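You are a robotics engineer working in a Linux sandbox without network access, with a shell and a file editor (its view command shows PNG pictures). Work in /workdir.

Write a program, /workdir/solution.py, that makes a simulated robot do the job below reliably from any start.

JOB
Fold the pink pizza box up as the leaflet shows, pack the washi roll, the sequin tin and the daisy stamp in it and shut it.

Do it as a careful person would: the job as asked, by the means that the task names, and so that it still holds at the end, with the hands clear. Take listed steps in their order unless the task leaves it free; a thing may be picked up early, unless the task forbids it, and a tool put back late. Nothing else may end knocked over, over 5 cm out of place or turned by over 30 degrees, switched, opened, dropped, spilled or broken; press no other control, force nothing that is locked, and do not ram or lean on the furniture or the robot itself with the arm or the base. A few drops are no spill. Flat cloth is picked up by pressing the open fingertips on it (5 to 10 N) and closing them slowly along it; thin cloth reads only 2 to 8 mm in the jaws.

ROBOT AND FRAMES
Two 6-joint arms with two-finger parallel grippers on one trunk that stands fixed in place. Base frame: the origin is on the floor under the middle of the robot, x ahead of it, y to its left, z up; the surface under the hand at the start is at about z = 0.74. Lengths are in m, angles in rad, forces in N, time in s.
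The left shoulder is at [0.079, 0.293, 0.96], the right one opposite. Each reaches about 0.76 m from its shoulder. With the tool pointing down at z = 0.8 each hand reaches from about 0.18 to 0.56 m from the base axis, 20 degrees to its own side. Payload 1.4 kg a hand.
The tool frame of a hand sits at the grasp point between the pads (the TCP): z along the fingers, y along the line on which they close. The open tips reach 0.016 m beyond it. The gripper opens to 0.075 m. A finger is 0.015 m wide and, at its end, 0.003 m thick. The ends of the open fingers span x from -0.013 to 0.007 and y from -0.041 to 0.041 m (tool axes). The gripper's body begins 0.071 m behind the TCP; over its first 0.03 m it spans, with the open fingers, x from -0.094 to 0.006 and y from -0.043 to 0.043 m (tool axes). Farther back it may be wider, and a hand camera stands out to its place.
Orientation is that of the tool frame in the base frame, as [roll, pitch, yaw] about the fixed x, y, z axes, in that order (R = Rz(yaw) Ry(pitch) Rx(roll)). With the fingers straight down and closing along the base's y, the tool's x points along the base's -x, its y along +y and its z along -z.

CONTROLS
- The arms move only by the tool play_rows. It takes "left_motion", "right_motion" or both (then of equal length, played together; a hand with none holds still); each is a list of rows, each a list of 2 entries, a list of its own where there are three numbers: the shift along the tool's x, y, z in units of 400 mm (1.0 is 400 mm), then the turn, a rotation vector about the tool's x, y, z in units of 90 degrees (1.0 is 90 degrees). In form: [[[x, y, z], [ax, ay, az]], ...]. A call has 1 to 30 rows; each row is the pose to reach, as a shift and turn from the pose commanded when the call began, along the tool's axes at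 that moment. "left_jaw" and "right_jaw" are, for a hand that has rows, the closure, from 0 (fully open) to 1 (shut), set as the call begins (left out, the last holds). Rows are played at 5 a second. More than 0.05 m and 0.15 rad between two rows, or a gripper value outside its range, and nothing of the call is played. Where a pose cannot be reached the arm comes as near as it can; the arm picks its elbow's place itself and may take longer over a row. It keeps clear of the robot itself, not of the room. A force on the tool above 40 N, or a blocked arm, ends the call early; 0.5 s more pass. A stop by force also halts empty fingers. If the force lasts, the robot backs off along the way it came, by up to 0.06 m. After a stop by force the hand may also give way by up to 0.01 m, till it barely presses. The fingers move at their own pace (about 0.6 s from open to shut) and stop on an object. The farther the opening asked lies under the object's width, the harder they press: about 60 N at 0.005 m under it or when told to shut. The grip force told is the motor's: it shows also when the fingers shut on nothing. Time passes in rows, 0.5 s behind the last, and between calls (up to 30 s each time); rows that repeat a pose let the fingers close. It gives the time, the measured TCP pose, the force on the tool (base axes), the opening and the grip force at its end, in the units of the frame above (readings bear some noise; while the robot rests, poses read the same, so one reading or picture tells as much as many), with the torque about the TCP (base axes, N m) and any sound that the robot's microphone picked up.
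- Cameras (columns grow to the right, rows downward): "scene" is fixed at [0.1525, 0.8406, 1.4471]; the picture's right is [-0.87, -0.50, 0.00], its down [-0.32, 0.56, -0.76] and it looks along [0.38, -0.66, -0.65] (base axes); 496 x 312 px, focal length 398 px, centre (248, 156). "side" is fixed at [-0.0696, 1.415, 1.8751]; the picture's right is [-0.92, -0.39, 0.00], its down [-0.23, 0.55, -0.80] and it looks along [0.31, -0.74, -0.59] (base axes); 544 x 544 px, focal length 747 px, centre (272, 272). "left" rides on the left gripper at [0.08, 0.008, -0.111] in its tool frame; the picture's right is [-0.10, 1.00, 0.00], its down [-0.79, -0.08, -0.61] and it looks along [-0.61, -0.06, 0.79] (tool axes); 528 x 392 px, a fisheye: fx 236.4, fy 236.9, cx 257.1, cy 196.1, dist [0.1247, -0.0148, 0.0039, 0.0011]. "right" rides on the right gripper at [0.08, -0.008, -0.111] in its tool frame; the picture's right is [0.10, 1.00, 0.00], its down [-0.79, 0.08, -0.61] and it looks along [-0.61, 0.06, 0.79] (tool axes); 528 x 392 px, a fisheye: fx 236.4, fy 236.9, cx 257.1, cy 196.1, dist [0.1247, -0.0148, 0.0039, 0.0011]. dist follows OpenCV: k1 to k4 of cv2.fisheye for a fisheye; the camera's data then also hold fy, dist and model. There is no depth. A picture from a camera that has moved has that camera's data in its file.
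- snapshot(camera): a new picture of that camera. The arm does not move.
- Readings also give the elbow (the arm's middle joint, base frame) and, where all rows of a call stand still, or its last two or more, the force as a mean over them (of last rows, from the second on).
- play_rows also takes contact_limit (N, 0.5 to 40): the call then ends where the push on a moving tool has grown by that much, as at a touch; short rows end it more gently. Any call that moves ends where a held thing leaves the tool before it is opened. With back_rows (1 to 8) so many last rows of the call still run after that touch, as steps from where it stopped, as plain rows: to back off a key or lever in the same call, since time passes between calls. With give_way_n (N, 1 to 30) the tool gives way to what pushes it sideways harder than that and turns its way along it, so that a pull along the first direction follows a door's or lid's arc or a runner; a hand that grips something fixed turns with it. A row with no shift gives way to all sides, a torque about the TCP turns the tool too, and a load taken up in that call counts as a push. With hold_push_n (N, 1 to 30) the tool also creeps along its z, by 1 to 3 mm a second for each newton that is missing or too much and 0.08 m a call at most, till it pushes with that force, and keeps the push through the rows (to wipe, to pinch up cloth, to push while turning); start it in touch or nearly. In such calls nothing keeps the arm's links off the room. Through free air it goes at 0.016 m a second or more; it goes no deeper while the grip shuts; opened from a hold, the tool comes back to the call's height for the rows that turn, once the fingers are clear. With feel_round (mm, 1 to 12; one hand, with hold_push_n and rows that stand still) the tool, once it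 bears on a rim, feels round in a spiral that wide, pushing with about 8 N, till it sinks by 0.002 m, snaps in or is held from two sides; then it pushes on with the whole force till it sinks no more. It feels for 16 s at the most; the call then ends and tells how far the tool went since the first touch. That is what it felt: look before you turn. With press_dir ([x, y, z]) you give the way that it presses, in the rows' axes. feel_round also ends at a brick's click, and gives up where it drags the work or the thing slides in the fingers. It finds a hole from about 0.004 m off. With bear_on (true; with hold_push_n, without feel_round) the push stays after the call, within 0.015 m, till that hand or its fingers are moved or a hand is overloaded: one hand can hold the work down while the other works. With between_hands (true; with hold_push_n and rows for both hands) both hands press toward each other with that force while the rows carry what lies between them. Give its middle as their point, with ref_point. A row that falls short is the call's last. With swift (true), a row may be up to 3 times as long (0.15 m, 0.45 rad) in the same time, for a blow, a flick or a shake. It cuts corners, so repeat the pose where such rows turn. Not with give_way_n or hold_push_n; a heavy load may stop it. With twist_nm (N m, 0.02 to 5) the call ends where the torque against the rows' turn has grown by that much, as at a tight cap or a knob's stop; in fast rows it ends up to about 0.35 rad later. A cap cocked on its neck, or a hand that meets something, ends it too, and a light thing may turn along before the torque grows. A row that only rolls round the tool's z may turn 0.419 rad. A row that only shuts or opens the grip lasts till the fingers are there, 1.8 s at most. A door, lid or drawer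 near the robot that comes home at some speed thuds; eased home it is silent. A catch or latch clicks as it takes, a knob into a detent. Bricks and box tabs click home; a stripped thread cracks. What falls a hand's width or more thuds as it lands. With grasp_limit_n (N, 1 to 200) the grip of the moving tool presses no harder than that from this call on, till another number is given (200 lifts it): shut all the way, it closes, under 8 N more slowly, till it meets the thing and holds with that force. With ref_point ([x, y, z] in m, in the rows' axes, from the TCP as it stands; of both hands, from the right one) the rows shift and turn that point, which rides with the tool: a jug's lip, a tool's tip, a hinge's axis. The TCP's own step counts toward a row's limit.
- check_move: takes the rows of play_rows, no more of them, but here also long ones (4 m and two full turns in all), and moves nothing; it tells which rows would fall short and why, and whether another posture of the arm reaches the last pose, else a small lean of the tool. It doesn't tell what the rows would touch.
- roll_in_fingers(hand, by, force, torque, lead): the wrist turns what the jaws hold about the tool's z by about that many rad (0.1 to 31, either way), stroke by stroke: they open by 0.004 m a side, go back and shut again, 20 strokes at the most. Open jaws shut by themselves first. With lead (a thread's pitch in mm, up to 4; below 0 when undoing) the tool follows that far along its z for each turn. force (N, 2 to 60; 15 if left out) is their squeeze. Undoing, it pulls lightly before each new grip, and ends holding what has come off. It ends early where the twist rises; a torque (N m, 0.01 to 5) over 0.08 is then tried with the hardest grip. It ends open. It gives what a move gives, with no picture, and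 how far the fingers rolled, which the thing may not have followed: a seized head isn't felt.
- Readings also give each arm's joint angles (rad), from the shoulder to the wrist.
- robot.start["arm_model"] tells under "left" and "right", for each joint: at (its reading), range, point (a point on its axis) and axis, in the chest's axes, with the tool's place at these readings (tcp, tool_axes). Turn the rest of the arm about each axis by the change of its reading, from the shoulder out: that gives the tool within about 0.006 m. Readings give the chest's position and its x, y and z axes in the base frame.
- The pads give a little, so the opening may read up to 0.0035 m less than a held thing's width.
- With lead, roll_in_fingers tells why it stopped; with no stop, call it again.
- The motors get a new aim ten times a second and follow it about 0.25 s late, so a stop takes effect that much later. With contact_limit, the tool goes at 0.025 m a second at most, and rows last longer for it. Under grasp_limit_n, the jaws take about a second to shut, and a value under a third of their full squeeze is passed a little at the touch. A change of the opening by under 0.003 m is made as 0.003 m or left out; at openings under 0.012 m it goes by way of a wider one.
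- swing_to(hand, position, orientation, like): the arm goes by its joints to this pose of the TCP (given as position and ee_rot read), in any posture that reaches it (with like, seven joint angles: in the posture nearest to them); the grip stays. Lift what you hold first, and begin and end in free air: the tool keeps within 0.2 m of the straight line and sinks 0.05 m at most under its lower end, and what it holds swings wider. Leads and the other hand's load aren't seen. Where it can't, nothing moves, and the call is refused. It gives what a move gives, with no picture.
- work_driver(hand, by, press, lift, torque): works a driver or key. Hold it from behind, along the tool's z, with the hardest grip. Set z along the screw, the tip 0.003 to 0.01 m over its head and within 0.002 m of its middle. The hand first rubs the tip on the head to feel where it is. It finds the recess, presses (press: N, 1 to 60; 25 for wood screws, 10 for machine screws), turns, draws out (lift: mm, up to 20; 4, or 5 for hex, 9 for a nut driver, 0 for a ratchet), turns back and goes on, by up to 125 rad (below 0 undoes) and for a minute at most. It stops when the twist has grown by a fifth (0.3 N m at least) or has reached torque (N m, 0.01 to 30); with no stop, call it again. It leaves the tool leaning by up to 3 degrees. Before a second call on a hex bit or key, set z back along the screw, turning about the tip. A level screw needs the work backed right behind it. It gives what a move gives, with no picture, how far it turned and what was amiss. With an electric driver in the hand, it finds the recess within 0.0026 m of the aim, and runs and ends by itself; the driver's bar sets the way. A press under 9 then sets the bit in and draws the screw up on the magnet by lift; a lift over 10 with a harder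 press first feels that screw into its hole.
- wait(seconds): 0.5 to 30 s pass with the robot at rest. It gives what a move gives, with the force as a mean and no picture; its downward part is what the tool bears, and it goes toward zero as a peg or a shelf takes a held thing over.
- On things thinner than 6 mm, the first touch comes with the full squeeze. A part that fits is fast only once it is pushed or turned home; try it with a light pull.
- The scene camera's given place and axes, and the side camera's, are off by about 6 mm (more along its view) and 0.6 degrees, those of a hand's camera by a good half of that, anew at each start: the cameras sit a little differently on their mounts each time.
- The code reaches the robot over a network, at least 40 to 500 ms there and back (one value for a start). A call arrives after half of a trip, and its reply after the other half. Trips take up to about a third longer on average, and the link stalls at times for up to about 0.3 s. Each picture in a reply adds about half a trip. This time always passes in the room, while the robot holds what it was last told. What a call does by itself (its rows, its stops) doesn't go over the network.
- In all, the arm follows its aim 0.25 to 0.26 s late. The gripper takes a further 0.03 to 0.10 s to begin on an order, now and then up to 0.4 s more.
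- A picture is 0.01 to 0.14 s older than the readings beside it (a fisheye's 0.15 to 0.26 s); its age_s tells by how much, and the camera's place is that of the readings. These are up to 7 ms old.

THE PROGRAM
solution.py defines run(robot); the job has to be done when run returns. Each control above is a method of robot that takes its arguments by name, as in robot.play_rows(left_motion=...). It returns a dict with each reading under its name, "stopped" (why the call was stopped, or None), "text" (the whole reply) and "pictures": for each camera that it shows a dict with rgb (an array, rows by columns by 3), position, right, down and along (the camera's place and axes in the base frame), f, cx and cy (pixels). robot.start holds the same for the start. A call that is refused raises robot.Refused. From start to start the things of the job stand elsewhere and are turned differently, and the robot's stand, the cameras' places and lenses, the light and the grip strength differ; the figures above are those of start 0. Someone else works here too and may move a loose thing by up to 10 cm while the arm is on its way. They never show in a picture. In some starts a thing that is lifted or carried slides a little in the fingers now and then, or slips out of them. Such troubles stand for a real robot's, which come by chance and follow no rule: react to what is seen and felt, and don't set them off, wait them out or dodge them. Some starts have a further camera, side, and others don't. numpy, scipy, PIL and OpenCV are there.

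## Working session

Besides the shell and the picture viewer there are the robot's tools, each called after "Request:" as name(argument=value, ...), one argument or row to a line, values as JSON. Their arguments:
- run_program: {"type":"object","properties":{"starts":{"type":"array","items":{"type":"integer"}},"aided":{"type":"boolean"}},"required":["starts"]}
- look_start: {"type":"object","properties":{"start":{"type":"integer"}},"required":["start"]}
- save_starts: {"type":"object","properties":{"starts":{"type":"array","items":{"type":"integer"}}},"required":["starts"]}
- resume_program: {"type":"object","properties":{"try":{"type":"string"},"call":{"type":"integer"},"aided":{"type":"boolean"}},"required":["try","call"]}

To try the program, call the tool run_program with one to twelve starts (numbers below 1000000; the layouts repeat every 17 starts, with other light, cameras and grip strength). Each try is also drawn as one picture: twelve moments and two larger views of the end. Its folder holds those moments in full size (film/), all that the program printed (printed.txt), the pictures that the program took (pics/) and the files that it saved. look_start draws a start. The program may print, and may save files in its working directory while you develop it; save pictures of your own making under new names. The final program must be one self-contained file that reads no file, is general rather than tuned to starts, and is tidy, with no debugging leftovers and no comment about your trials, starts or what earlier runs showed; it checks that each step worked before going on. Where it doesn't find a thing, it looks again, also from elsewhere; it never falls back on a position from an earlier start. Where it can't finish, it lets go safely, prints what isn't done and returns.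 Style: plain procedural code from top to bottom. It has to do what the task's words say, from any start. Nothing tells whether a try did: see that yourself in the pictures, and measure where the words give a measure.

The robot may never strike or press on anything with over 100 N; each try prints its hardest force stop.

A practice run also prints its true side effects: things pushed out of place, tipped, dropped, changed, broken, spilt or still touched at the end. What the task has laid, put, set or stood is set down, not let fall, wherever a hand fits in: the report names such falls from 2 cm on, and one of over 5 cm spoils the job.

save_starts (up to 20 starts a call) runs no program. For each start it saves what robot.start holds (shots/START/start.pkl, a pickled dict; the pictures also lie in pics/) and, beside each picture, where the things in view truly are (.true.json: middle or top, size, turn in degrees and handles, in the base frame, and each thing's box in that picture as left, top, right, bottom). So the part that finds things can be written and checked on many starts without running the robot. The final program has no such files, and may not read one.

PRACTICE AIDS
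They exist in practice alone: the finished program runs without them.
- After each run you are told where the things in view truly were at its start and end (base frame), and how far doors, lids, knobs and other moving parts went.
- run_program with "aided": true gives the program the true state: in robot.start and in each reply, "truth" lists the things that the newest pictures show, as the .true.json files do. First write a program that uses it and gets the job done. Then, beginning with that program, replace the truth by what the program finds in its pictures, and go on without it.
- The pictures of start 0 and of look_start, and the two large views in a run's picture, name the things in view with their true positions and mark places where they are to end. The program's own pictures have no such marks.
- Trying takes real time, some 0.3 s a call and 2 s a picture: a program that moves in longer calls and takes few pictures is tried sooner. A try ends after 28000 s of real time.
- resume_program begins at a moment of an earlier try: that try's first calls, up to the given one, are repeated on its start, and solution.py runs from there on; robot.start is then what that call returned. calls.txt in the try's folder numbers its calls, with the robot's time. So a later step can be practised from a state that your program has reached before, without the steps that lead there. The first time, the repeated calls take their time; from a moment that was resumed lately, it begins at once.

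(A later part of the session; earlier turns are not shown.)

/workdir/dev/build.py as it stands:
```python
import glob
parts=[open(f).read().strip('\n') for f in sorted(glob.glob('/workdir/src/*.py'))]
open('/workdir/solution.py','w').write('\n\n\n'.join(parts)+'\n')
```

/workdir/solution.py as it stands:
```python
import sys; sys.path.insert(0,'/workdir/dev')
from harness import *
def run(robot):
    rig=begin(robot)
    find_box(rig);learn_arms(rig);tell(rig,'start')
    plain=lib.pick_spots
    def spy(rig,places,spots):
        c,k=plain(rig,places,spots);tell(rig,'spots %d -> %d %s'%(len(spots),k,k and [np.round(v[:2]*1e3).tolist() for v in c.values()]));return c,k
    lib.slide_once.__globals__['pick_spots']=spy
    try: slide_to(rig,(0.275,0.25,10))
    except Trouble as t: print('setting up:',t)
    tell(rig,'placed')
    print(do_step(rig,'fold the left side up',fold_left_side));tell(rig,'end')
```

```bash
cd /workdir && cat dev/use.py && sed -n 150,260p src/75_goods.py && wc -l src/*.py
```

```text
import sys,glob,pickle,os
# use.py [RUN STEP] [stop=N]
a=[x for x in sys.argv[1:] if '=' not in x];stop=[int(x[5:]) for x in sys.argv[1:] if x.startswith('stop=')]
res=None
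if a:
    d=os.path.basename(glob.glob(f'/workdir/runs/{a[0]}*')[0]);res=(d,int(a[1]))
    print(d,pickle.load(open(f'/workdir/runs/{d}/mark_%02d.pkl'%res[1],'rb'))['n'])
open('/workdir/solution.py','w').write(f"import sys; sys.path.insert(0,'/workdir/dev')\nfrom full import dev_run\ndef run(robot):\n    dev_run(robot,{res},{','.join(x for x in sys.argv[1:] if '=' in x)})\n")
    x, y, _ = apply(inverse(box_pose(rig.x)), top_outline(GOODS[name], place)).T
    return min(0.069 - np.abs(x).max(), y.min() + 0.047, 0.065 - y.max())


def slanted(place, heading, tilt):
    """The fingertips on the ground at a place, tilted toward a heading, with the jaws' line level."""
    return pose((place[0], place[1], FOOT + 0.0035), turn(Z, heading) @ turn(Y, -tilt * DEG) @ DOWN)


def ease_of(tip, gap, obstacles):
    """A mark for a pose of the right hand: its room among obstacles, and a little for its joints' room."""
    joints = min(joint_room("right", shifted(tip, rise * Z)) for rise in (0, 0.08))
    if joints < 0.15 or (apply(tip, HAND_BALLS[:, :3])[:, 0] - HAND_BALLS[:, 3]).min() < 0.17:
        return -1
    return min(hand_gap(tip, obstacles, gap), 0.008) + 0.004 * min(joints, 0.4)


def obstacles_for(rig, name):
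    edges = edge_places(rig.x, EDGE_POINT, EDGE_PANEL)
    others = [top_outline(GOODS[other], place) for other, place in rig.things.items() if other != name]
    return np.vstack([edges[edges[:, 2] > TABLE + 0.012], *others])


def choose_grasp(rig, name, like=None):
    """The best way to take a thing, by preference like an earlier choice: the hand's pose, the thing's width and its turn in the hand."""
    thing, place, obstacles = GOODS[name], rig.things[name], obstacles_for(rig, name)
    outward = np.arctan2(*(place[:2] - arm_base("right")[:2])[::-1])
    liked, grasps = like.heading if like else outward, []
    for heading in outward + np.arange(-8, 9) * 15 * DEG if thing.round else place[2] + np.arange(4) * 90 * DEG:
        width = 2 * (thing.outline @ turn(Z, heading - place[2])[:, 1]).max()
        for tilt in (22, 28, 33, 38, 44):
            tip = slanted(place, heading, tilt)
            mark = ease_of(tip, width + 0.016, obstacles) + 0.002 * np.cos(heading - liked) - 0.0003 * abs(tilt - 29) - 0.2 * width
            grasps.append(SimpleNamespace(mark=mark, tip=tip, heading=heading, tilt=tilt, width=width, turned=place[2] - heading))
    best = max(grasps, key=lambda grasp: grasp.mark)
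    if best.mark < -0.015:
        raise Trouble(f"the hand can't get at the {name}")
    return best


def choose_slot(rig, name, grasp):
    """The hand's pose for setting a held thing down in the box, as near its slot as there is room."""
    thing, obstacles, yaw = GOODS[name], obstacles_for(rig, name), rig.x[SLOT["box"]][2]
    others = [top_outline(GOODS[other], place) for other, place in rig.things.items() if other != name] + [np.zeros((1, 3))]
    spots = sorted(np.mgrid[-48:49:4, -32:45:4].reshape(2, -1).T, key=lambda spot: np.linalg.norm(spot - thing.slot))
    best = (-0.03, None)
    for spot in spots:
        detour = 0.4 * np.linalg.norm(spot - thing.slot) * MM
        for heading in yaw + np.arange(-15, 121, 15) * DEG if 0.017 - detour > best[0] else ():
            place = np.array([*on_box(rig, *spot, 0)[:2], heading + grasp.turned])
            beyond = np.vstack(others)[:, None] - top_outline(thing, place)
            apart = (beyond * (thing.normals @ turn(Z, place[2]).T)).sum(2).max(1).min()
            room, tip = min(apart, room_in_box(rig, name, place), 0.007), slanted(place, heading, grasp.tilt)
            if room > 0.002:
                best = max(best, (room + ease_of(tip, grasp.width + 0.008, obstacles) - detour, tip), key=lambda pair: pair[0])
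    if best[1] is None:
        raise Trouble(f"there is no room for the {name} in the box")
    return best[1]


def touch_down(rig, tip):
    go(rig, "right", shifted(tip, 0.012 * Z), step=0.008)
    go(rig, "right", tip, step=0.003, rest=2)


def pick_up(rig, name):
    """Hover over a thing till a last look finds it under the hand, and take it."""
    grasp = choose_grasp(rig, name)
    for _ in range(5):
        travel(rig, 0.085, {"right": 0}, right=shifted(grasp.tip, 0.05 * Z))
        if not see_things(rig, ["right"], [name]):
            look_for(rig, name)
        before, grasp = grasp, choose_grasp(rig, name, grasp)
        if len(between(before.tip, grasp.tip, 0.02, 0.3)) == 1:
            break
    else:
        raise Trouble(f"the {name} doesn't show under the hand")
    choose_slot(rig, name, grasp)
    go(rig, "right", shifted(grasp.tip, 0.05 * Z), shifted(grasp.tip, 0.035 * Z), jaw=jaw_for(grasp.width + 0.016))
    touch_down(rig, grasp.tip)
    set_jaw(rig, "right", 0, 8, 15)
    if abs(rig.reply["right_finger_gap"] - grasp.width + 0.001) > 0.005:
        raise Trouble(f"the {name} wasn't squarely between the fingers")
    return grasp


def set_down(rig, name, grasp, tip):
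    travel(rig, 0.085, right=shifted(tip, 0.07 * Z))
    touch_down(rig, tip)
    set_jaw(rig, "right", grasp.width + 0.008, 4)
    rig.things[name] = np.array([*tip[:2, 3], np.arctan2(tip[1, 2], tip[0, 2]) + grasp.turned])
    go(rig, "right", shifted(tip, 0.08 * Z), step=0.008)
  165 src/10_arm.py
  132 src/20_state.py
  129 src/30_move.py
   78 src/40_box.py
  190 src/50_see.py
   51 src/60_hand.py
  139 src/62_look.py
   87 src/65_drag.py
  163 src/70_fold.py
  241 src/75_goods.py
  395 src/80_steps.py
   77 src/90_run.py
 1847 total
```

```bash
cd /workdir && cat dev/full.py && cat src/90_run.py && cp src/75_goods.py /tmp/75_goods_keep.py && sed -i 's/for tilt in (22, 28, 33, 38, 44):/for tilt in (44,):/' src/75_goods.py && python3 dev/use.py 098_start54 13 && cat solution.py
```

```text
import sys,pickle,glob,inspect,io,contextlib,traceback
import lib
from harness import *
import harness
class Spy2(Spy):
    def __getattr__(s,name):
        def f(**kw):
            s.n+=1
            fr=sys._getframe(1);st=[]
            while fr:
                if '/src/' in fr.f_code.co_filename: st.append((fr.f_code.co_name,fr.f_lineno))
                fr=fr.f_back
            e=dict(n=s.n,name=name,kw=kw,stack=st[::-1],rig=packrig(s.rig) if s.rig else None,r={})
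            s.log.append(e)
            try: r=getattr(s.r,name)(**kw)
            except s.Refused as x:
                e['refused']=str(x);raise
            if 'truth' in r: s.truth=r['truth']
            s.t=r.get('time',s.t)
            odd=[k+': '+str(r[k])[:150] for k in r if not k.startswith(('left_','right_','chest','left joints','right joints')) and k not in ('time','text','pictures','truth','taken') and r[k] is not None]
            if odd: print('   [%d]'%s.n,odd)
            e['r']={k:v for k,v in r.items() if k!='text'}
            return r
        return f
harness.Spy=Spy2
_fit=lib.fit_box;_all=lib.fit_all;SH=[];CUR=[]
def fit_box(rig,shot):
    r=_fit(rig,shot);CUR.append(shot.camera[0]+'%02d'%min(99,r*100));return r
def fit_all(rig,shots,creases,search=None):
    r=_all(rig,shots,creases,search);SH.append(''.join(CUR)+('' if r else '!'));CUR.clear();return r
lib.fit_box=fit_box;lib.fit_all=fit_all
def dev_run(robot,resume=None,stop=None,tries=None):
    if tries: lib.TRIES=tries
    open('src.py','w').write('\n\n'.join(open(f).read() for f in sorted(glob.glob('/workdir/src/*.py'))))
    out=open('trace.txt','w')
    rig=None
    with contextlib.redirect_stdout(out):
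        rig=begin(robot,resume and (resume[0],'%02d'%resume[1]))
        res='all steps done'
        try:
            for k,(what,step) in enumerate(lib.STEPS):
                if resume and k<=resume[1]: continue
                ok=lib.do_step(rig,what,step)
                tell(rig,f'#{k} {what}:');print('      fits',' '.join(SH));SH.clear()
                d=packrig(rig);d['n']=rig.robot.n;pickle.dump(d,open('mark_%02d.pkl'%k,'wb'))
                if not ok:
                    res='FAILED '+what;lib.withdraw(rig);break
                if stop is not None and k>=stop: break
        except Exception:
            res='CRASH '+traceback.format_exc()[-600:];print(res)
        finally: finish(rig)
    out.close()
    print(res,'| retries:',sum(l.startswith('Tried') for l in open('trace.txt')))
# ---------------------------------------------------------------- the job

TRIES = 4
STEPS = [
    ("find the box", find_box),
    ("learn how the arms sit", learn_arms),
    ("fold the left side up", fold_left_side),
    ("fold the right side up", fold_right_side),
    ("fold the left front ear in", lambda rig: fold_ear(rig, "left front ear", FRONT_EARS_WAY, (30, 180))),
    ("fold the right front ear in", lambda rig: fold_ear(rig, "right front ear", FRONT_EARS_WAY, (15, 185))),
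    ("fold the left back ear in", lambda rig: fold_ear(rig, "left back ear", BACK_EARS_WAY, (45, -140))),
    ("fold the right back ear in", lambda rig: fold_ear(rig, "right back ear", BACK_EARS_WAY, (-45, -152))),
    ("fold the front wall up", raise_front_wall),
    ("roll the inner wall over", roll_inner_wall),
    ("fold the back wall up", raise_back_wall),
    ("fold the left wing in", fold_left_wing),
    ("fold the right wing in", fold_right_wing),
    ("fold the flap in", fold_flap),
    ("pack the washi roll", lambda rig: pack(rig, "washi roll")),
    ("pack the sequin tin", lambda rig: pack(rig, "sequin tin")),
    ("pack the daisy stamp", lambda rig: pack(rig, "daisy stamp")),
    ("shut the lid", shut_lid)]


def retire(rig, *hands):
    """Have hands stop pushing, let go, back off and park, as far as they can."""
    for hand in hands:
        with suppress(Trouble, rig.robot.Refused):
            rig.aim[hand] = reachable(hand, tip_pose(rig, hand))
            rig.push[hand] = NO_PUSH
            set_jaw(rig, hand, np.clip(rig.reply[hand + "_finger_gap"] + 0.012, 0.03, JAW_SPAN), 3)
        with suppress(Trouble, rig.robot.Refused):
            go(rig, hand, reachable(hand, backed(rig.aim[hand], 0.06)), step=0.01)
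    for hand in hands:
        with suppress(Trouble, rig.robot.Refused):
            go(rig, hand, reachable(hand, shifted(rig.aim[hand], (0, HANDS[hand] * 0.03, 0.03))), step=0.05)
        with suppress(Trouble, rig.robot.Refused):
            travel(rig, 0.2, **{hand: parked(hand)})
            reorder(rig, hand)


def withdraw(rig):
    """Get both hands clear. A box that is held tipped up is laid flat first."""
    if holds_front(rig) and crease(rig, "floor") > 3:
        retire(rig, "left")
        with suppress(Trouble, rig.robot.Refused):
            bend(rig, {"right": FRONT_GRIP}, {"floor": 0})
        retire(rig, "right")
    else:
        retire(rig, *HANDS)


def do_step(rig, what, step):
    """Try a step a few times, letting go and finding the box anew after a mishap."""
    lost = False
    for _ in range(TRIES):
        try:
            if lost:
                find_box(rig, [hinge for hinge in HINGES if hinge in what or (hinge == "back wall" and crease(rig, hinge) > 10)])
            lost = False
            if step(rig):
                return True
            print(f"Tried to {what}, but it didn't hold.")
        except (Trouble, rig.robot.Refused) as trouble:
            print(f"Tried to {what}, but {trouble}.")
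            withdraw(rig)
            lost = True
    return False


def run(robot):
    rig = new_rig(robot)
    for number, (what, step) in enumerate(STEPS):
        if not do_step(rig, what, step):
            withdraw(rig)
            print("Not done: " + "; ".join(what for what, _ in STEPS[number:]) + ".")
            return
098_start54 349
import sys; sys.path.insert(0,'/workdir/dev')
from full import dev_run
def run(robot):
    dev_run(robot,('098_start54', 13),)
```

Request:
resume_program(
  try="098_start54",
  call=349,
  aided=true,
)

```text
start 54: the program ran to its end; ended at 1281 s after 103 calls; force stops 0; side effects: none; picture: runs/103_start54/film.png
truly, at the start (base frame, m): pink pizza box middle [0.443, 0.106, 0.741], turned -74.0 degrees; washi roll middle [0.613, -0.11, 0.752], turned -172.0 degrees; pink pizza box inside top [0.444, 0.106, 0.743], turned -74.0 degrees; sequin tin middle [0.599, -0.185, 0.752], turned -160.0 degrees; daisy stamp middle [0.629, -0.253, 0.753], turned -180.0 degrees; pink pizza box wall top middle [0.326, 0.073, 0.741], turned to -0.0 degrees (shut 90.0, open 0.0); pink pizza box inner wall middle [0.3, 0.066, 0.741], turned to -0.0 degrees (shut 90.0, open 0.0); pink pizza box front wall middle [0.353, 0.081, 0.741], turned to -0.0 degrees (shut 90.0, open 0.0); pink pizza box left front ear middle [0.324, 0.177, 0.741], turned to -0.0 degrees (shut 90.0, open 0.0); pink pizza box left side middle [0.416, 0.203, 0.741], turned to -0.0 degrees (shut 90.0, open 0.0); pink pizza box right front ear middle [0.378, -0.017, 0.741], turned to -0.0 degrees (shut 90.0, open 0.0); pink pizza box right side middle [0.469, 0.009, 0.741], turned to -0.0 degrees (shut 90.0, open 0.0); pink pizza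 box left back ear middle [0.505, 0.227, 0.741], turned to 0.0 degrees (shut 90.0, open 0.0); pink pizza box back wall middle [0.532, 0.131, 0.741], turned to -0.0 degrees (shut 90.0, open 0.0); pink pizza box right back ear middle [0.559, 0.034, 0.741], turned to 0.0 degrees (shut 90.0, open 0.0); pink pizza box lid middle [0.617, 0.154, 0.741], turned to -0.0 degrees (shut 90.0, open 0.0)
truly, at the end (base frame, m): pink pizza box middle [0.422, 0.173, 0.741], turned 9.0 degrees; washi roll middle [0.412, 0.212, 0.751], turned -120.0 degrees; pink pizza box inside top [0.421, 0.175, 0.743], turned 9.0 degrees; sequin tin middle [0.404, 0.158, 0.751], turned -70.0 degrees; daisy stamp middle [0.453, 0.16, 0.752], turned 173.0 degrees; pink pizza box left back ear middle [0.362, 0.23, 0.766], turned to 89.6 degrees (shut 90.0, open 0.0); pink pizza box left front ear middle [0.385, 0.1, 0.766], turned to 89.6 degrees (shut 90.0, open 0.0); pink pizza box back wall middle [0.411, 0.241, 0.766], turned to 89.8 degrees (shut 90.0, open 0.0); pink pizza box wall top middle [0.432, 0.108, 0.79], turned to 86.4 degrees (shut 90.0, open 0.0); pink pizza box front wall middle [0.432, 0.104, 0.766], turned to 89.4 degrees (shut 90.0, open 0.0); pink pizza box inner wall middle [0.431, 0.111, 0.766], turned to 92.7 degrees (shut 90.0, open 0.0); pink pizza box lid flap middle [0.431, 0.115, 0.768], turned to 88.9 degrees (shut 90.0, open 0.0); pink pizza box right back ear middle [0.461, 0.246, 0.766], turned to 89.6 degrees (shut 90.0, open 0.0); pink pizza box left side middle [0.346, 0.161, 0.766], turned to 89.3 degrees (shut 90.0, open 0.0); pink pizza box left lid wing middle [0.35, 0.164, 0.77], turned to 87.9 degrees (shut 90.0, open 0.0); pink pizza box lid middle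 [0.421, 0.178, 0.788], turned to 91.2 degrees (shut 90.0, open 0.0)
truly, parts that move: pink pizza box wall top turns from 90 (shut) to 0 (open) degrees: -0 at the start, -0.3 to 97.9 on the way, 86.4 at the end; pink pizza box inner wall turns from 90 (shut) to 0 (open) degrees: -0 at the start, -0 to 107.2 on the way, 92.7 at the end; pink pizza box front wall turns from 90 (shut) to 0 (open) degrees: -0 at the start, -1 to 91.7 on the way, 89.4 at the end; pink pizza box left front ear turns from 90 (shut) to 0 (open) degrees: -0 at the start, -12.2 to 148.3 on the way, 89.6 at the end; pink pizza box left side turns from 90 (shut) to 0 (open) degrees: -0 at the start, -0 to 142.2 on the way, 89.3 at the end; pink pizza box right front ear turns from 90 (shut) to 0 (open) degrees: -0 at the start, -12 to 148.2 on the way, 89.6 at the end; pink pizza box right side turns from 90 (shut) to 0 (open) degrees: -0 at the start, -0 to 142 on the way, 89.3 at the end; pink pizza box left back ear turns from 90 (shut) to 0 (open) degrees: 0 at the start, -12.5 to 148.2 on the way, 89.6 at the end
all steps done | retries: 0
```

```bash
cd /workdir && cp /tmp/75_goods_keep.py src/75_goods.py && grep -n "for tilt in" src/75_goods.py && python3 dev/build.py && cp solution.py old/solution_104.py && cp -r src old/src_104 && python3 -c "import ast;ast.parse(open('solution.py').read())" && diff old/solution_099.py solution.py; grep -n "open(\|truth\|pickle\|import " solution.py; md5sum solution.py
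```

```text
180:        for tilt in (22, 28, 33, 38, 44):
904a905
> WING_SPOTS = np.array([(-85, 195, 2.8), (85, 195, 2.8)]) * MM
926,927c927,928
< def pick_spots(rig, places):
<     """The spots for the two hands that take the box farthest along the places, and how far that is."""
---
> def pick_spots(rig, places, spots):
>     """The spots for the two hands that take the box farthest along the places, and how far that is (0 if none do)."""
931c932
<         for spot in DRAG_SPOTS:
---
>         for spot in spots:
940,941c941,942
<     for left, left_balls in zip(DRAG_SPOTS, balls["left"]):
<         for right, right_balls in zip(DRAG_SPOTS, balls["right"]):
---
>     for left, left_balls in zip(spots, balls["left"]):
>         for right, right_balls in zip(spots, balls["right"]):
947,948d947
<     if best[0] < 1:
<         raise Trouble("the box lies where the two hands can't slide it")
955c954,958
<     chosen, count = pick_spots(rig, places)
---
>     chosen, count = pick_spots(rig, places, DRAG_SPOTS)
>     if not count:
>         chosen, count = pick_spots(rig, places, np.vstack([DRAG_SPOTS, WING_SPOTS]))
>     if not count:
>         raise Trouble("the box lies where the two hands can't slide it")
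1329c1332
<         for tilt in (22, 28, 33, 38):
---
>         for tilt in (22, 28, 33, 38, 44):
6:import re
7:from contextlib import suppress
8:from types import SimpleNamespace
10:import cv2
11:import numpy as np
12:from scipy.ndimage import gaussian_filter, map_coordinates
13:from scipy.spatial.transform import Rotation
6e81a098cc27449ef3e3366c9d929a26  solution.py
```

Request:
run_program(
  starts=[75,76,77,78,79,80,81,82,83,84,85,86],
)

```text
start 75: the program ran to its end; ended at 1170 s after 442 calls; force stops 0; side effects: none; picture: runs/104_start75/film.png
truly, at the start (base frame, m): pink pizza box middle [0.383, 0.184, 0.741], turned -71.0 degrees; washi roll middle [0.404, -0.13, 0.752], turned 86.0 degrees; pink pizza box inside top [0.384, 0.185, 0.743], turned -71.0 degrees; sequin tin middle [0.334, -0.101, 0.752], turned 98.0 degrees; daisy stamp middle [0.26, -0.116, 0.753], turned 78.0 degrees; goods tray middle [0.333, -0.113, 0.746], turned 86.0 degrees; pink pizza box front wall middle [0.294, 0.153, 0.741], turned to -0.0 degrees (shut 90.0, open 0.0); pink pizza box wall top middle [0.269, 0.144, 0.741], turned to -0.0 degrees (shut 90.0, open 0.0); pink pizza box inner wall middle [0.243, 0.136, 0.741], turned to 0.0 degrees (shut 90.0, open 0.0); pink pizza box left front ear middle [0.26, 0.248, 0.741], turned to -0.0 degrees (shut 90.0, open 0.0); pink pizza box right front ear middle [0.326, 0.058, 0.741], turned to -0.0 degrees (shut 90.0, open 0.0); pink pizza box left side middle [0.349, 0.279, 0.741], turned to -0.0 degrees (shut 90.0, open 0.0); pink pizza box right side middle [0.416, 0.089, 0.741], turned to -0.0 degrees (shut 90.0, open 0.0); pink pizza box back wall middle [0.471, 0.215, 0.741], turned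 to -0.0 degrees (shut 90.0, open 0.0); pink pizza box left back ear middle [0.437, 0.309, 0.741], turned to 0.0 degrees (shut 90.0, open 0.0); pink pizza box right back ear middle [0.503, 0.12, 0.741], turned to 0.0 degrees (shut 90.0, open 0.0)
truly, at the end (base frame, m): pink pizza box middle [0.423, 0.168, 0.741], turned 9.0 degrees; washi roll middle [0.413, 0.205, 0.751], turned 160.0 degrees; pink pizza box inside top [0.422, 0.169, 0.743], turned 9.0 degrees; sequin tin middle [0.396, 0.156, 0.751], turned 178.0 degrees; daisy stamp middle [0.451, 0.158, 0.752], turned -3.0 degrees; goods tray middle [0.334, -0.11, 0.746], turned 86.0 degrees; pink pizza box left back ear middle [0.363, 0.225, 0.766], turned to 89.6 degrees (shut 90.0, open 0.0); pink pizza box left front ear middle [0.386, 0.095, 0.766], turned to 89.6 degrees (shut 90.0, open 0.0); pink pizza box back wall middle [0.412, 0.236, 0.766], turned to 89.9 degrees (shut 90.0, open 0.0); pink pizza box wall top middle [0.433, 0.102, 0.79], turned to 86.0 degrees (shut 90.0, open 0.0); pink pizza box front wall middle [0.433, 0.099, 0.766], turned to 89.4 degrees (shut 90.0, open 0.0); pink pizza box inner wall middle [0.432, 0.106, 0.766], turned to 93.1 degrees (shut 90.0, open 0.0); pink pizza box lid flap middle [0.432, 0.11, 0.767], turned to 88.9 degrees (shut 90.0, open 0.0); pink pizza box left side middle [0.347, 0.156, 0.766], turned to 89.3 degrees (shut 90.0, open 0.0); pink pizza box left lid wing middle [0.351, 0.159, 0.77], turned to 89.3 degrees (shut 90.0, open 0.0); pink pizza box lid middle [0.422, 0.173, 0.788], turned to 91.3 degrees (shut 90.0, open 0.0)
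truly, parts that move: pink pizza box front wall turns from 90 (shut) to 0 (open) degrees: -0 at the start, -0.2 to 91.3 on the way, 89.4 at the end; pink pizza box wall top turns from 90 (shut) to 0 (open) degrees: -0 at the start, -0.2 to 97.2 on the way, 86 at the end; pink pizza box inner wall turns from 90 (shut) to 0 (open) degrees: 0 at the start, 0 to 110.2 on the way, 93.1 at the end; pink pizza box left front ear turns from 90 (shut) to 0 (open) degrees: -0 at the start, -11.4 to 148.2 on the way, 89.6 at the end; pink pizza box right front ear turns from 90 (shut) to 0 (open) degrees: -0 at the start, -12.2 to 148.1 on the way, 89.6 at the end; pink pizza box left side turns from 90 (shut) to 0 (open) degrees: -0 at the start, -0 to 141.8 on the way, 89.3 at the end; pink pizza box right side turns from 90 (shut) to 0 (open) degrees: -0 at the start, -0 to 142.2 on the way, 89.3 at the end; pink pizza box back wall turns from 90 (shut) to 0 (open) degrees: -0 at the start, -0.9 to 90.5 on the way, 89.9 at the end

start 76: the program ran to its end; ended at 1375 s after 439 calls; force stops 0; side effects: none; picture: runs/104_start76/film.png
truly, at the start (base frame, m): pink pizza box middle [0.38, 0.124, 0.741], turned -89.0 degrees; washi roll middle [0.336, -0.255, 0.752], turned -18.0 degrees; pink pizza box inside top [0.382, 0.124, 0.743], turned -89.0 degrees; sequin tin middle [0.381, -0.194, 0.752], turned -6.0 degrees; daisy stamp middle [0.384, -0.119, 0.753], turned -26.0 degrees; goods tray middle [0.37, -0.19, 0.746], turned -18.0 degrees; pink pizza box front wall middle [0.287, 0.122, 0.741], turned to -0.0 degrees (shut 90.0, open 0.0); pink pizza box wall top middle [0.26, 0.121, 0.741], turned to -0.0 degrees (shut 90.0,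 open 0.0); pink pizza box right front ear middle [0.288, 0.021, 0.741], turned to -0.0 degrees (shut 90.0, open 0.0); pink pizza box right side middle [0.383, 0.023, 0.741], turned to -0.0 degrees (shut 90.0, open 0.0); pink pizza box inner wall middle [0.233, 0.121, 0.741], turned to 0.0 degrees (shut 90.0, open 0.0); pink pizza box left front ear middle [0.283, 0.222, 0.741], turned to -0.0 degrees (shut 90.0, open 0.0); pink pizza box left side middle [0.378, 0.224, 0.741], turned to -0.0 degrees (shut 90.0, open 0.0); pink pizza box back wall middle [0.474, 0.126, 0.741], turned to -0.0 degrees (shut 90.0, open 0.0); pink pizza box right back ear middle [0.475, 0.025, 0.741], turned to 0.0 degrees (shut 90.0, open 0.0); pink pizza box left back ear middle [0.471, 0.226, 0.741], turned to 0.0 degrees (shut 90.0, open 0.0)
truly, at the end (base frame, m): pink pizza box middle [0.424, 0.172, 0.741], turned 9.0 degrees; washi roll middle [0.412, 0.214, 0.751], turned 42.0 degrees; pink pizza box inside top [0.424, 0.174, 0.743], turned 9.0 degrees; sequin tin middle [0.396, 0.168, 0.751], turned 91.0 degrees; daisy stamp middle [0.456, 0.166, 0.752], turned -4.0 degrees; pink pizza box left back ear middle [0.364, 0.229, 0.766], turned to 89.6 degrees (shut 90.0, open 0.0); pink pizza box left front ear middle [0.388, 0.1, 0.766], turned to 89.6 degrees (shut 90.0, open 0.0); pink pizza box back wall middle [0.413, 0.241, 0.766], turned to 89.8 degrees (shut 90.0, open 0.0); pink pizza box wall top middle [0.435, 0.107, 0.79], turned to 86.5 degrees (shut 90.0, open 0.0); pink pizza box front wall middle [0.435, 0.104, 0.766], turned to 89.4 degrees (shut 90.0, open 0.0); pink pizza box inner wall middle [0.434, 0.111, 0.766], turned to 92.7 degrees (shut 90.0, open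 0.0); pink pizza box right back ear middle [0.463, 0.245, 0.766], turned to 89.6 degrees (shut 90.0, open 0.0); pink pizza box lid flap middle [0.434, 0.114, 0.767], turned to 88.9 degrees (shut 90.0, open 0.0); goods tray middle [0.371, -0.19, 0.746], turned -18.0 degrees; pink pizza box left side middle [0.348, 0.16, 0.766], turned to 89.3 degrees (shut 90.0, open 0.0); pink pizza box left lid wing middle [0.352, 0.163, 0.77], turned to 87.9 degrees (shut 90.0, open 0.0)
truly, parts that move: pink pizza box front wall turns from 90 (shut) to 0 (open) degrees: -0 at the start, -0.1 to 91.1 on the way, 89.4 at the end; pink pizza box wall top turns from 90 (shut) to 0 (open) degrees: -0 at the start, -0.3 to 97.5 on the way, 86.5 at the end; pink pizza box right front ear turns from 90 (shut) to 0 (open) degrees: -0 at the start, -12.1 to 147.7 on the way, 89.6 at the end; pink pizza box right side turns from 90 (shut) to 0 (open) degrees: -0 at the start, -0 to 142.1 on the way, 89.3 at the end; pink pizza box inner wall turns from 90 (shut) to 0 (open) degrees: 0 at the start, 0 to 109.5 on the way, 92.7 at the end; pink pizza box left front ear turns from 90 (shut) to 0 (open) degrees: -0 at the start, -11.8 to 148.2 on the way, 89.6 at the end; pink pizza box left side turns from 90 (shut) to 0 (open) degrees: -0 at the start, -0 to 142 on the way, 89.3 at the end; pink pizza box back wall turns from 90 (shut) to 0 (open) degrees: -0 at the start, -0.9 to 90.5 on the way, 89.8 at the end

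start 77: the program ran to its end; ended at 1233 s after 465 calls; force stops 0; side effects: none; picture: runs/104_start77/film.png
truly, at the start (base frame, m): pink pizza box middle [0.398, 0.118, 0.741], turned -132.0 degrees; washi roll middle [0.24, -0.28, 0.752], turned -53.0 degrees; pink pizza box inside top [0.4, 0.117, 0.743], turned -132.0 degrees; sequin tin middle [0.312, -0.256, 0.752], turned -41.0 degrees; daisy stamp middle [0.358, -0.197, 0.753], turned -61.0 degrees; pink pizza box right side middle [0.331, 0.043, 0.741], turned to -0.0 degrees (shut 90.0, open 0.0); pink pizza box right front ear middle [0.261, 0.106, 0.741], turned to -0.0 degrees (shut 90.0, open 0.0); pink pizza box front wall middle [0.329, 0.18, 0.741], turned to -0.0 degrees (shut 90.0, open 0.0); pink pizza box wall top middle [0.308, 0.198, 0.741], turned to -0.0 degrees (shut 90.0, open 0.0); pink pizza box inner wall middle [0.288, 0.216, 0.741], turned to 0.0 degrees (shut 90.0, open 0.0); pink pizza box right back ear middle [0.401, -0.019, 0.741], turned to 0.0 degrees (shut 90.0, open 0.0); pink pizza box back wall middle [0.468, 0.056, 0.741], turned to -0.0 degrees (shut 90.0, open 0.0); pink pizza box left side middle [0.466, 0.193, 0.741], turned to -0.0 degrees (shut 90.0, open 0.0); pink pizza box left front ear middle [0.395, 0.256, 0.741], turned to -0.0 degrees (shut 90.0, open 0.0); goods tray middle [0.305, -0.247, 0.746], turned -53.0 degrees; pink pizza box left back ear middle [0.534, 0.131, 0.741], turned to 0.0 degrees (shut 90.0, open 0.0)
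truly, at the end (base frame, m): pink pizza box middle [0.417, 0.17, 0.741], turned 8.0 degrees; washi roll middle [0.41, 0.204, 0.751], turned 117.0 degrees; pink pizza box left back ear middle [0.359, 0.228, 0.766], turned to 89.6 degrees (shut 90.0, open 0.0); pink pizza box left front ear middle [0.38, 0.098, 0.766], turned to 89.6 degrees (shut 90.0, open 0.0); pink pizza box back wall middle [0.407, 0.239, 0.766], turned to 89.9 degrees (shut 90.0, open 0.0); pink pizza box wall top middle [0.427, 0.105, 0.79], turned to 87.2 degrees (shut 90.0, open 0.0); pink pizza box front wall middle [0.427, 0.101, 0.766], turned to 89.4 degrees (shut 90.0, open 0.0); pink pizza box inner wall middle [0.426, 0.109, 0.766], turned to 92.0 degrees (shut 90.0, open 0.0); pink pizza box lid flap middle [0.426, 0.112, 0.768], turned to 89.2 degrees (shut 90.0, open 0.0); pink pizza box right back ear middle [0.457, 0.242, 0.766], turned to 89.6 degrees (shut 90.0, open 0.0); pink pizza box left side middle [0.341, 0.159, 0.766], turned to 89.2 degrees (shut 90.0, open 0.0); pink pizza box left lid wing middle [0.345, 0.162, 0.77], turned to 88.8 degrees (shut 90.0, open 0.0); pink pizza box lid middle [0.417, 0.175, 0.788], turned to 91.0 degrees (shut 90.0, open 0.0); pink pizza box right front ear middle [0.474, 0.112, 0.766], turned to 89.6 degrees (shut 90.0, open 0.0); goods tray middle [0.294, -0.247, 0.746], turned -54.0 degrees; pink pizza box right lid wing middle [0.488, 0.183, 0.77], turned to 89.6 degrees (shut 90.0, open 0.0)
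truly, parts that move: pink pizza box right side turns from 90 (shut) to 0 (open) degrees: -0 at the start, -0.1 to 142.7 on the way, 89.2 at the end; pink pizza box right front ear turns from 90 (shut) to 0 (open) degrees: -0 at the start, -13.3 to 147.9 on the way, 89.6 at the end; pink pizza box front wall turns from 90 (shut) to 0 (open) degrees: -0 at the start, -1 to 91.2 on the way, 89.4 at the end; pink pizza box wall top turns from 90 (shut) to 0 (open) degrees: -0 at the start, -0.2 to 97.5 on the way, 87.2 at the end; pink pizza box inner wall turns from 90 (shut) to 0 (open) degrees: 0 at the start, 0 to 109.8 on the way, 92 at the end; pink pizza box right back ear turns from 90 (shut) to 0 (open) degrees: 0 at the start, -13.6 to 148.3 on the way, 89.6 at the end; pink pizza box back wall turns from 90 (shut) to 0 (open) degrees: -0 at the start, -1.5 to 90.5 on the way, 89.9 at the end; pink pizza box left side turns from 90 (shut) to 0 (open) degrees: -0 at the start, -0.1 to 142.1 on the way, 89.2 at the end

start 78: the program ran to its end; ended at 1256 s after 472 calls; force stops 0; side effects: none; picture: runs/104_start78/film.png
truly, at the start (base frame, m): pink pizza box middle [0.416, 0.132, 0.741], turned -28.0 degrees; washi roll middle [0.412, -0.125, 0.752], turned -61.0 degrees; pink pizza box inside top [0.416, 0.134, 0.743], turned -28.0 degrees; sequin tin middle [0.487, -0.111, 0.752], turned -49.0 degrees; daisy stamp middle [0.54, -0.058, 0.753], turned -69.0 degrees; pink pizza box left front ear middle [0.282, 0.095, 0.741], turned to -0.0 degrees (shut 90.0, open 0.0); pink pizza box left side middle [0.326, 0.179, 0.741], turned to -0.0 degrees (shut 90.0, open 0.0); pink pizza box front wall middle [0.372, 0.05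, 0.741], turned to -0.0 degrees (shut 90.0, open 0.0); pink pizza box wall top middle [0.36, 0.025, 0.741], turned to -0.0 degrees (shut 90.0, open 0.0); pink pizza box inner wall middle [0.347, 0.001, 0.741], turned to 0.0 degrees (shut 90.0, open 0.0); pink pizza box left back ear middle [0.369, 0.261, 0.741], turned to 0.0 degrees (shut 90.0, open 0.0); pink pizza box back wall middle [0.459, 0.215, 0.741], turned to -0.0 degrees (shut 90.0, open 0.0); pink pizza box right front ear middle [0.461, 0.002, 0.741], turned to -0.0 degrees (shut 90.0, open 0.0); pink pizza box right side middle [0.505, 0.086, 0.741], turned to -0.0 degrees (shut 90.0, open 0.0); pink pizza box left lid wing middle [0.421, 0.337, 0.741], turned to 0.0 degrees (shut 90.0, open 0.0); pink pizza box right back ear middle [0.547, 0.168, 0.741], turned to 0.0 degrees (shut 90.0, open 0.0)
truly, at the end (base frame, m): pink pizza box middle [0.419, 0.176, 0.741], turned 9.0 degrees; washi roll middle [0.409, 0.214, 0.751], turned 11.0 degrees; pink pizza box inside top [0.419, 0.177, 0.743], turned 9.0 degrees; pink pizza box left back ear middle [0.36, 0.233, 0.766], turned to 89.6 degrees (shut 90.0, open 0.0); pink pizza box left front ear middle [0.382, 0.103, 0.766], turned to 89.6 degrees (shut 90.0, open 0.0); pink pizza box back wall middle [0.408, 0.244, 0.766], turned to 89.8 degrees (shut 90.0, open 0.0); pink pizza box wall top middle [0.43, 0.111, 0.79], turned to 87.1 degrees (shut 90.0, open 0.0); pink pizza box front wall middle [0.43, 0.107, 0.766], turned to 89.4 degrees (shut 90.0, open 0.0); pink pizza box inner wall middle [0.429, 0.114, 0.766], turned to 92.0 degrees (shut 90.0, open 0.0); pink pizza box lid flap middle [0.428, 0.118, 0.768], turned to 89.0 degrees (shut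 90.0, open 0.0); goods tray middle [0.481, -0.095, 0.746], turned -62.0 degrees; pink pizza box left side middle [0.343, 0.164, 0.766], turned to 89.3 degrees (shut 90.0, open 0.0); pink pizza box left lid wing middle [0.347, 0.167, 0.77], turned to 87.7 degrees (shut 90.0, open 0.0); pink pizza box lid middle [0.418, 0.181, 0.788], turned to 91.2 degrees (shut 90.0, open 0.0); pink pizza box right front ear middle [0.476, 0.118, 0.766], turned to 89.6 degrees (shut 90.0, open 0.0); pink pizza box right lid wing middle [0.49, 0.189, 0.77], turned to 90.0 degrees (shut 90.0, open 0.0)
truly, parts that move: pink pizza box left front ear turns from 90 (shut) to 0 (open) degrees: -0 at the start, -12.3 to 148.4 on the way, 89.6 at the end; pink pizza box left side turns from 90 (shut) to 0 (open) degrees: -0 at the start, -0.1 to 142.2 on the way, 89.3 at the end; pink pizza box front wall turns from 90 (shut) to 0 (open) degrees: -0 at the start, -0 to 91.1 on the way, 89.4 at the end; pink pizza box wall top turns from 90 (shut) to 0 (open) degrees: -0 at the start, -0.3 to 97.8 on the way, 87.1 at the end; pink pizza box inner wall turns from 90 (shut) to 0 (open) degrees: 0 at the start, -0.1 to 107.3 on the way, 92 at the end; pink pizza box left back ear turns from 90 (shut) to 0 (open) degrees: 0 at the start, -12.5 to 147.5 on the way, 89.6 at the end; pink pizza box back wall turns from 90 (shut) to 0 (open) degrees: -0 at the start, -0.8 to 90.6 on the way, 89.8 at the end; pink pizza box right front ear turns from 90 (shut) to 0 (open) degrees: -0 at the start, -11.8 to 147.2 on the way, 89.6 at the end

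start 79: the program ran to its end; ended at 1252 s after 461 calls; force stops 0; side effects: none; picture: runs/104_start79/film.png
truly, at the start (base frame, m): pink pizza box middle [0.446, 0.184, 0.741], turned -52.0 degrees; washi roll middle [0.481, -0.12, 0.752], turned 68.0 degrees; pink pizza box inside top [0.448, 0.186, 0.743], turned -52.0 degrees; sequin tin middle [0.423, -0.071, 0.752], turned 80.0 degrees; daisy stamp middle [0.349, -0.062, 0.753], turned 60.0 degrees; pink pizza box left front ear middle [0.31, 0.206, 0.741], turned to -0.0 degrees (shut 90.0, open 0.0); pink pizza box front wall middle [0.373, 0.127, 0.741], turned to -0.0 degrees (shut 90.0, open 0.0); pink pizza box wall top middle [0.351, 0.11, 0.741], turned to -0.0 degrees (shut 90.0, open 0.0); pink pizza box inner wall middle [0.33, 0.094, 0.741], turned to 0.0 degrees (shut 90.0, open 0.0); pink pizza box left side middle [0.385, 0.264, 0.741], turned to -0.0 degrees (shut 90.0, open 0.0); pink pizza box right front ear middle [0.433, 0.047, 0.741], turned to -0.0 degrees (shut 90.0, open 0.0); pink pizza box left back ear middle [0.458, 0.321, 0.741], turned to 0.0 degrees (shut 90.0, open 0.0); pink pizza box right side middle [0.508, 0.105, 0.741], turned to -0.0 degrees (shut 90.0, open 0.0); pink pizza box back wall middle [0.52, 0.242, 0.741], turned to -0.0 degrees (shut 90.0, open 0.0); goods tray middle [0.419, -0.082, 0.746], turned 68.0 degrees; pink pizza box right back ear middle [0.581, 0.162, 0.741], turned to 0.0 degrees (shut 90.0, open 0.0)
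truly, at the end (base frame, m): pink pizza box middle [0.407, 0.179, 0.741], turned 9.0 degrees; pink pizza box inside top [0.407, 0.18, 0.743], turned 9.0 degrees; pink pizza box left back ear middle [0.347, 0.236, 0.766], turned to 89.6 degrees (shut 90.0, open 0.0); goods tray middle [0.42, -0.08, 0.746], turned 68.0 degrees; pink pizza box back wall middle [0.396, 0.247, 0.766], turned to 89.8 degrees (shut 90.0, open 0.0); pink pizza box left front ear middle [0.371, 0.106, 0.766], turned to 89.6 degrees (shut 90.0, open 0.0); pink pizza box wall top middle [0.418, 0.114, 0.79], turned to 88.1 degrees (shut 90.0, open 0.0); pink pizza box front wall middle [0.418, 0.11, 0.766], turned to 89.4 degrees (shut 90.0, open 0.0); pink pizza box right back ear middle [0.446, 0.252, 0.766], turned to 89.6 degrees (shut 90.0, open 0.0); pink pizza box inner wall middle [0.417, 0.117, 0.766], turned to 91.0 degrees (shut 90.0, open 0.0); pink pizza box lid flap middle [0.416, 0.121, 0.768], turned to 89.0 degrees (shut 90.0, open 0.0); pink pizza box lid middle [0.406, 0.184, 0.788], turned to 91.1 degrees (shut 90.0, open 0.0); pink pizza box left side middle [0.331, 0.166, 0.766], turned to 89.3 degrees (shut 90.0, open 0.0); pink pizza box left lid wing middle [0.335, 0.17, 0.77], turned to 88.1 degrees (shut 90.0, open 0.0); pink pizza box right front ear middle [0.465, 0.121, 0.766], turned to 89.6 degrees (shut 90.0, open 0.0); pink pizza box right side middle [0.483, 0.191, 0.766], turned to 89.3 degrees (shut 90.0, open 0.0)
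truly, parts that move: pink pizza box left front ear turns from 90 (shut) to 0 (open) degrees: -0 at the start, -11.1 to 147.9 on the way, 89.6 at the end; pink pizza box front wall turns from 90 (shut) to 0 (open) degrees: -0 at the start, -0.1 to 91.4 on the way, 89.4 at the end; pink pizza box wall top turns from 90 (shut) to 0 (open) degrees: -0 at the start, -0.3 to 97.4 on the way, 88.1 at the end; pink pizza box inner wall turns from 90 (shut) to 0 (open) degrees: 0 at the start, 0 to 107.1 on the way, 91 at the end; pink pizza box left side turns from 90 (shut) to 0 (open) degrees: -0 at the start, -0 to 141.7 on the way, 89.3 at the end; pink pizza box right front ear turns from 90 (shut) to 0 (open) degrees: -0 at the start, -10.4 to 147.6 on the way, 89.6 at the end; pink pizza box left back ear turns from 90 (shut) to 0 (open) degrees: 0 at the start, -11.4 to 148.2 on the way, 89.6 at the end; pink pizza box right side turns from 90 (shut) to 0 (open) degrees: -0 at the start, -0 to 141.3 on the way, 89.3 at the end

start 80: the program ran to its end; ended at 1279 s after 499 calls; force stops 0; side effects: none; picture: runs/104_start80/film.png
truly, at the start (base frame, m): pink pizza box middle [0.477, 0.243, 0.741], turned 16.0 degrees; washi roll middle [0.566, -0.067, 0.752], turned 75.0 degrees; pink pizza box inside top [0.476, 0.244, 0.743], turned 16.0 degrees; sequin tin middle [0.503, -0.025, 0.752], turned 87.0 degrees; daisy stamp middle [0.428, -0.026, 0.753], turned 67.0 degrees; pink pizza box left side middle [0.38, 0.215, 0.741], turned to -0.0 degrees (shut 90.0, open 0.0); pink pizza box left front ear middle [0.407, 0.124, 0.741], turned to -0.0 degrees (shut 90.0, open 0.0); pink pizza box left back ear middle [0.355,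 0.304, 0.741], turned to 0.0 degrees (shut 90.0, open 0.0); pink pizza box front wall middle [0.503, 0.153, 0.741], turned to -0.0 degrees (shut 90.0, open 0.0); pink pizza box back wall middle [0.451, 0.332, 0.741], turned to -0.0 degrees (shut 90.0, open 0.0); pink pizza box wall top middle [0.51, 0.127, 0.741], turned to -0.0 degrees (shut 90.0, open 0.0); pink pizza box left lid wing middle [0.34, 0.395, 0.741], turned to 0.0 degrees (shut 90.0, open 0.0); pink pizza box inner wall middle [0.518, 0.101, 0.741], turned to 0.0 degrees (shut 90.0, open 0.0); pink pizza box lid middle [0.427, 0.417, 0.741], turned to 0.0 degrees (shut 90.0, open 0.0); pink pizza box right side middle [0.574, 0.27, 0.741], turned to -0.0 degrees (shut 90.0, open 0.0); pink pizza box right front ear middle [0.6, 0.179, 0.741], turned to -0.0 degrees (shut 90.0, open 0.0)
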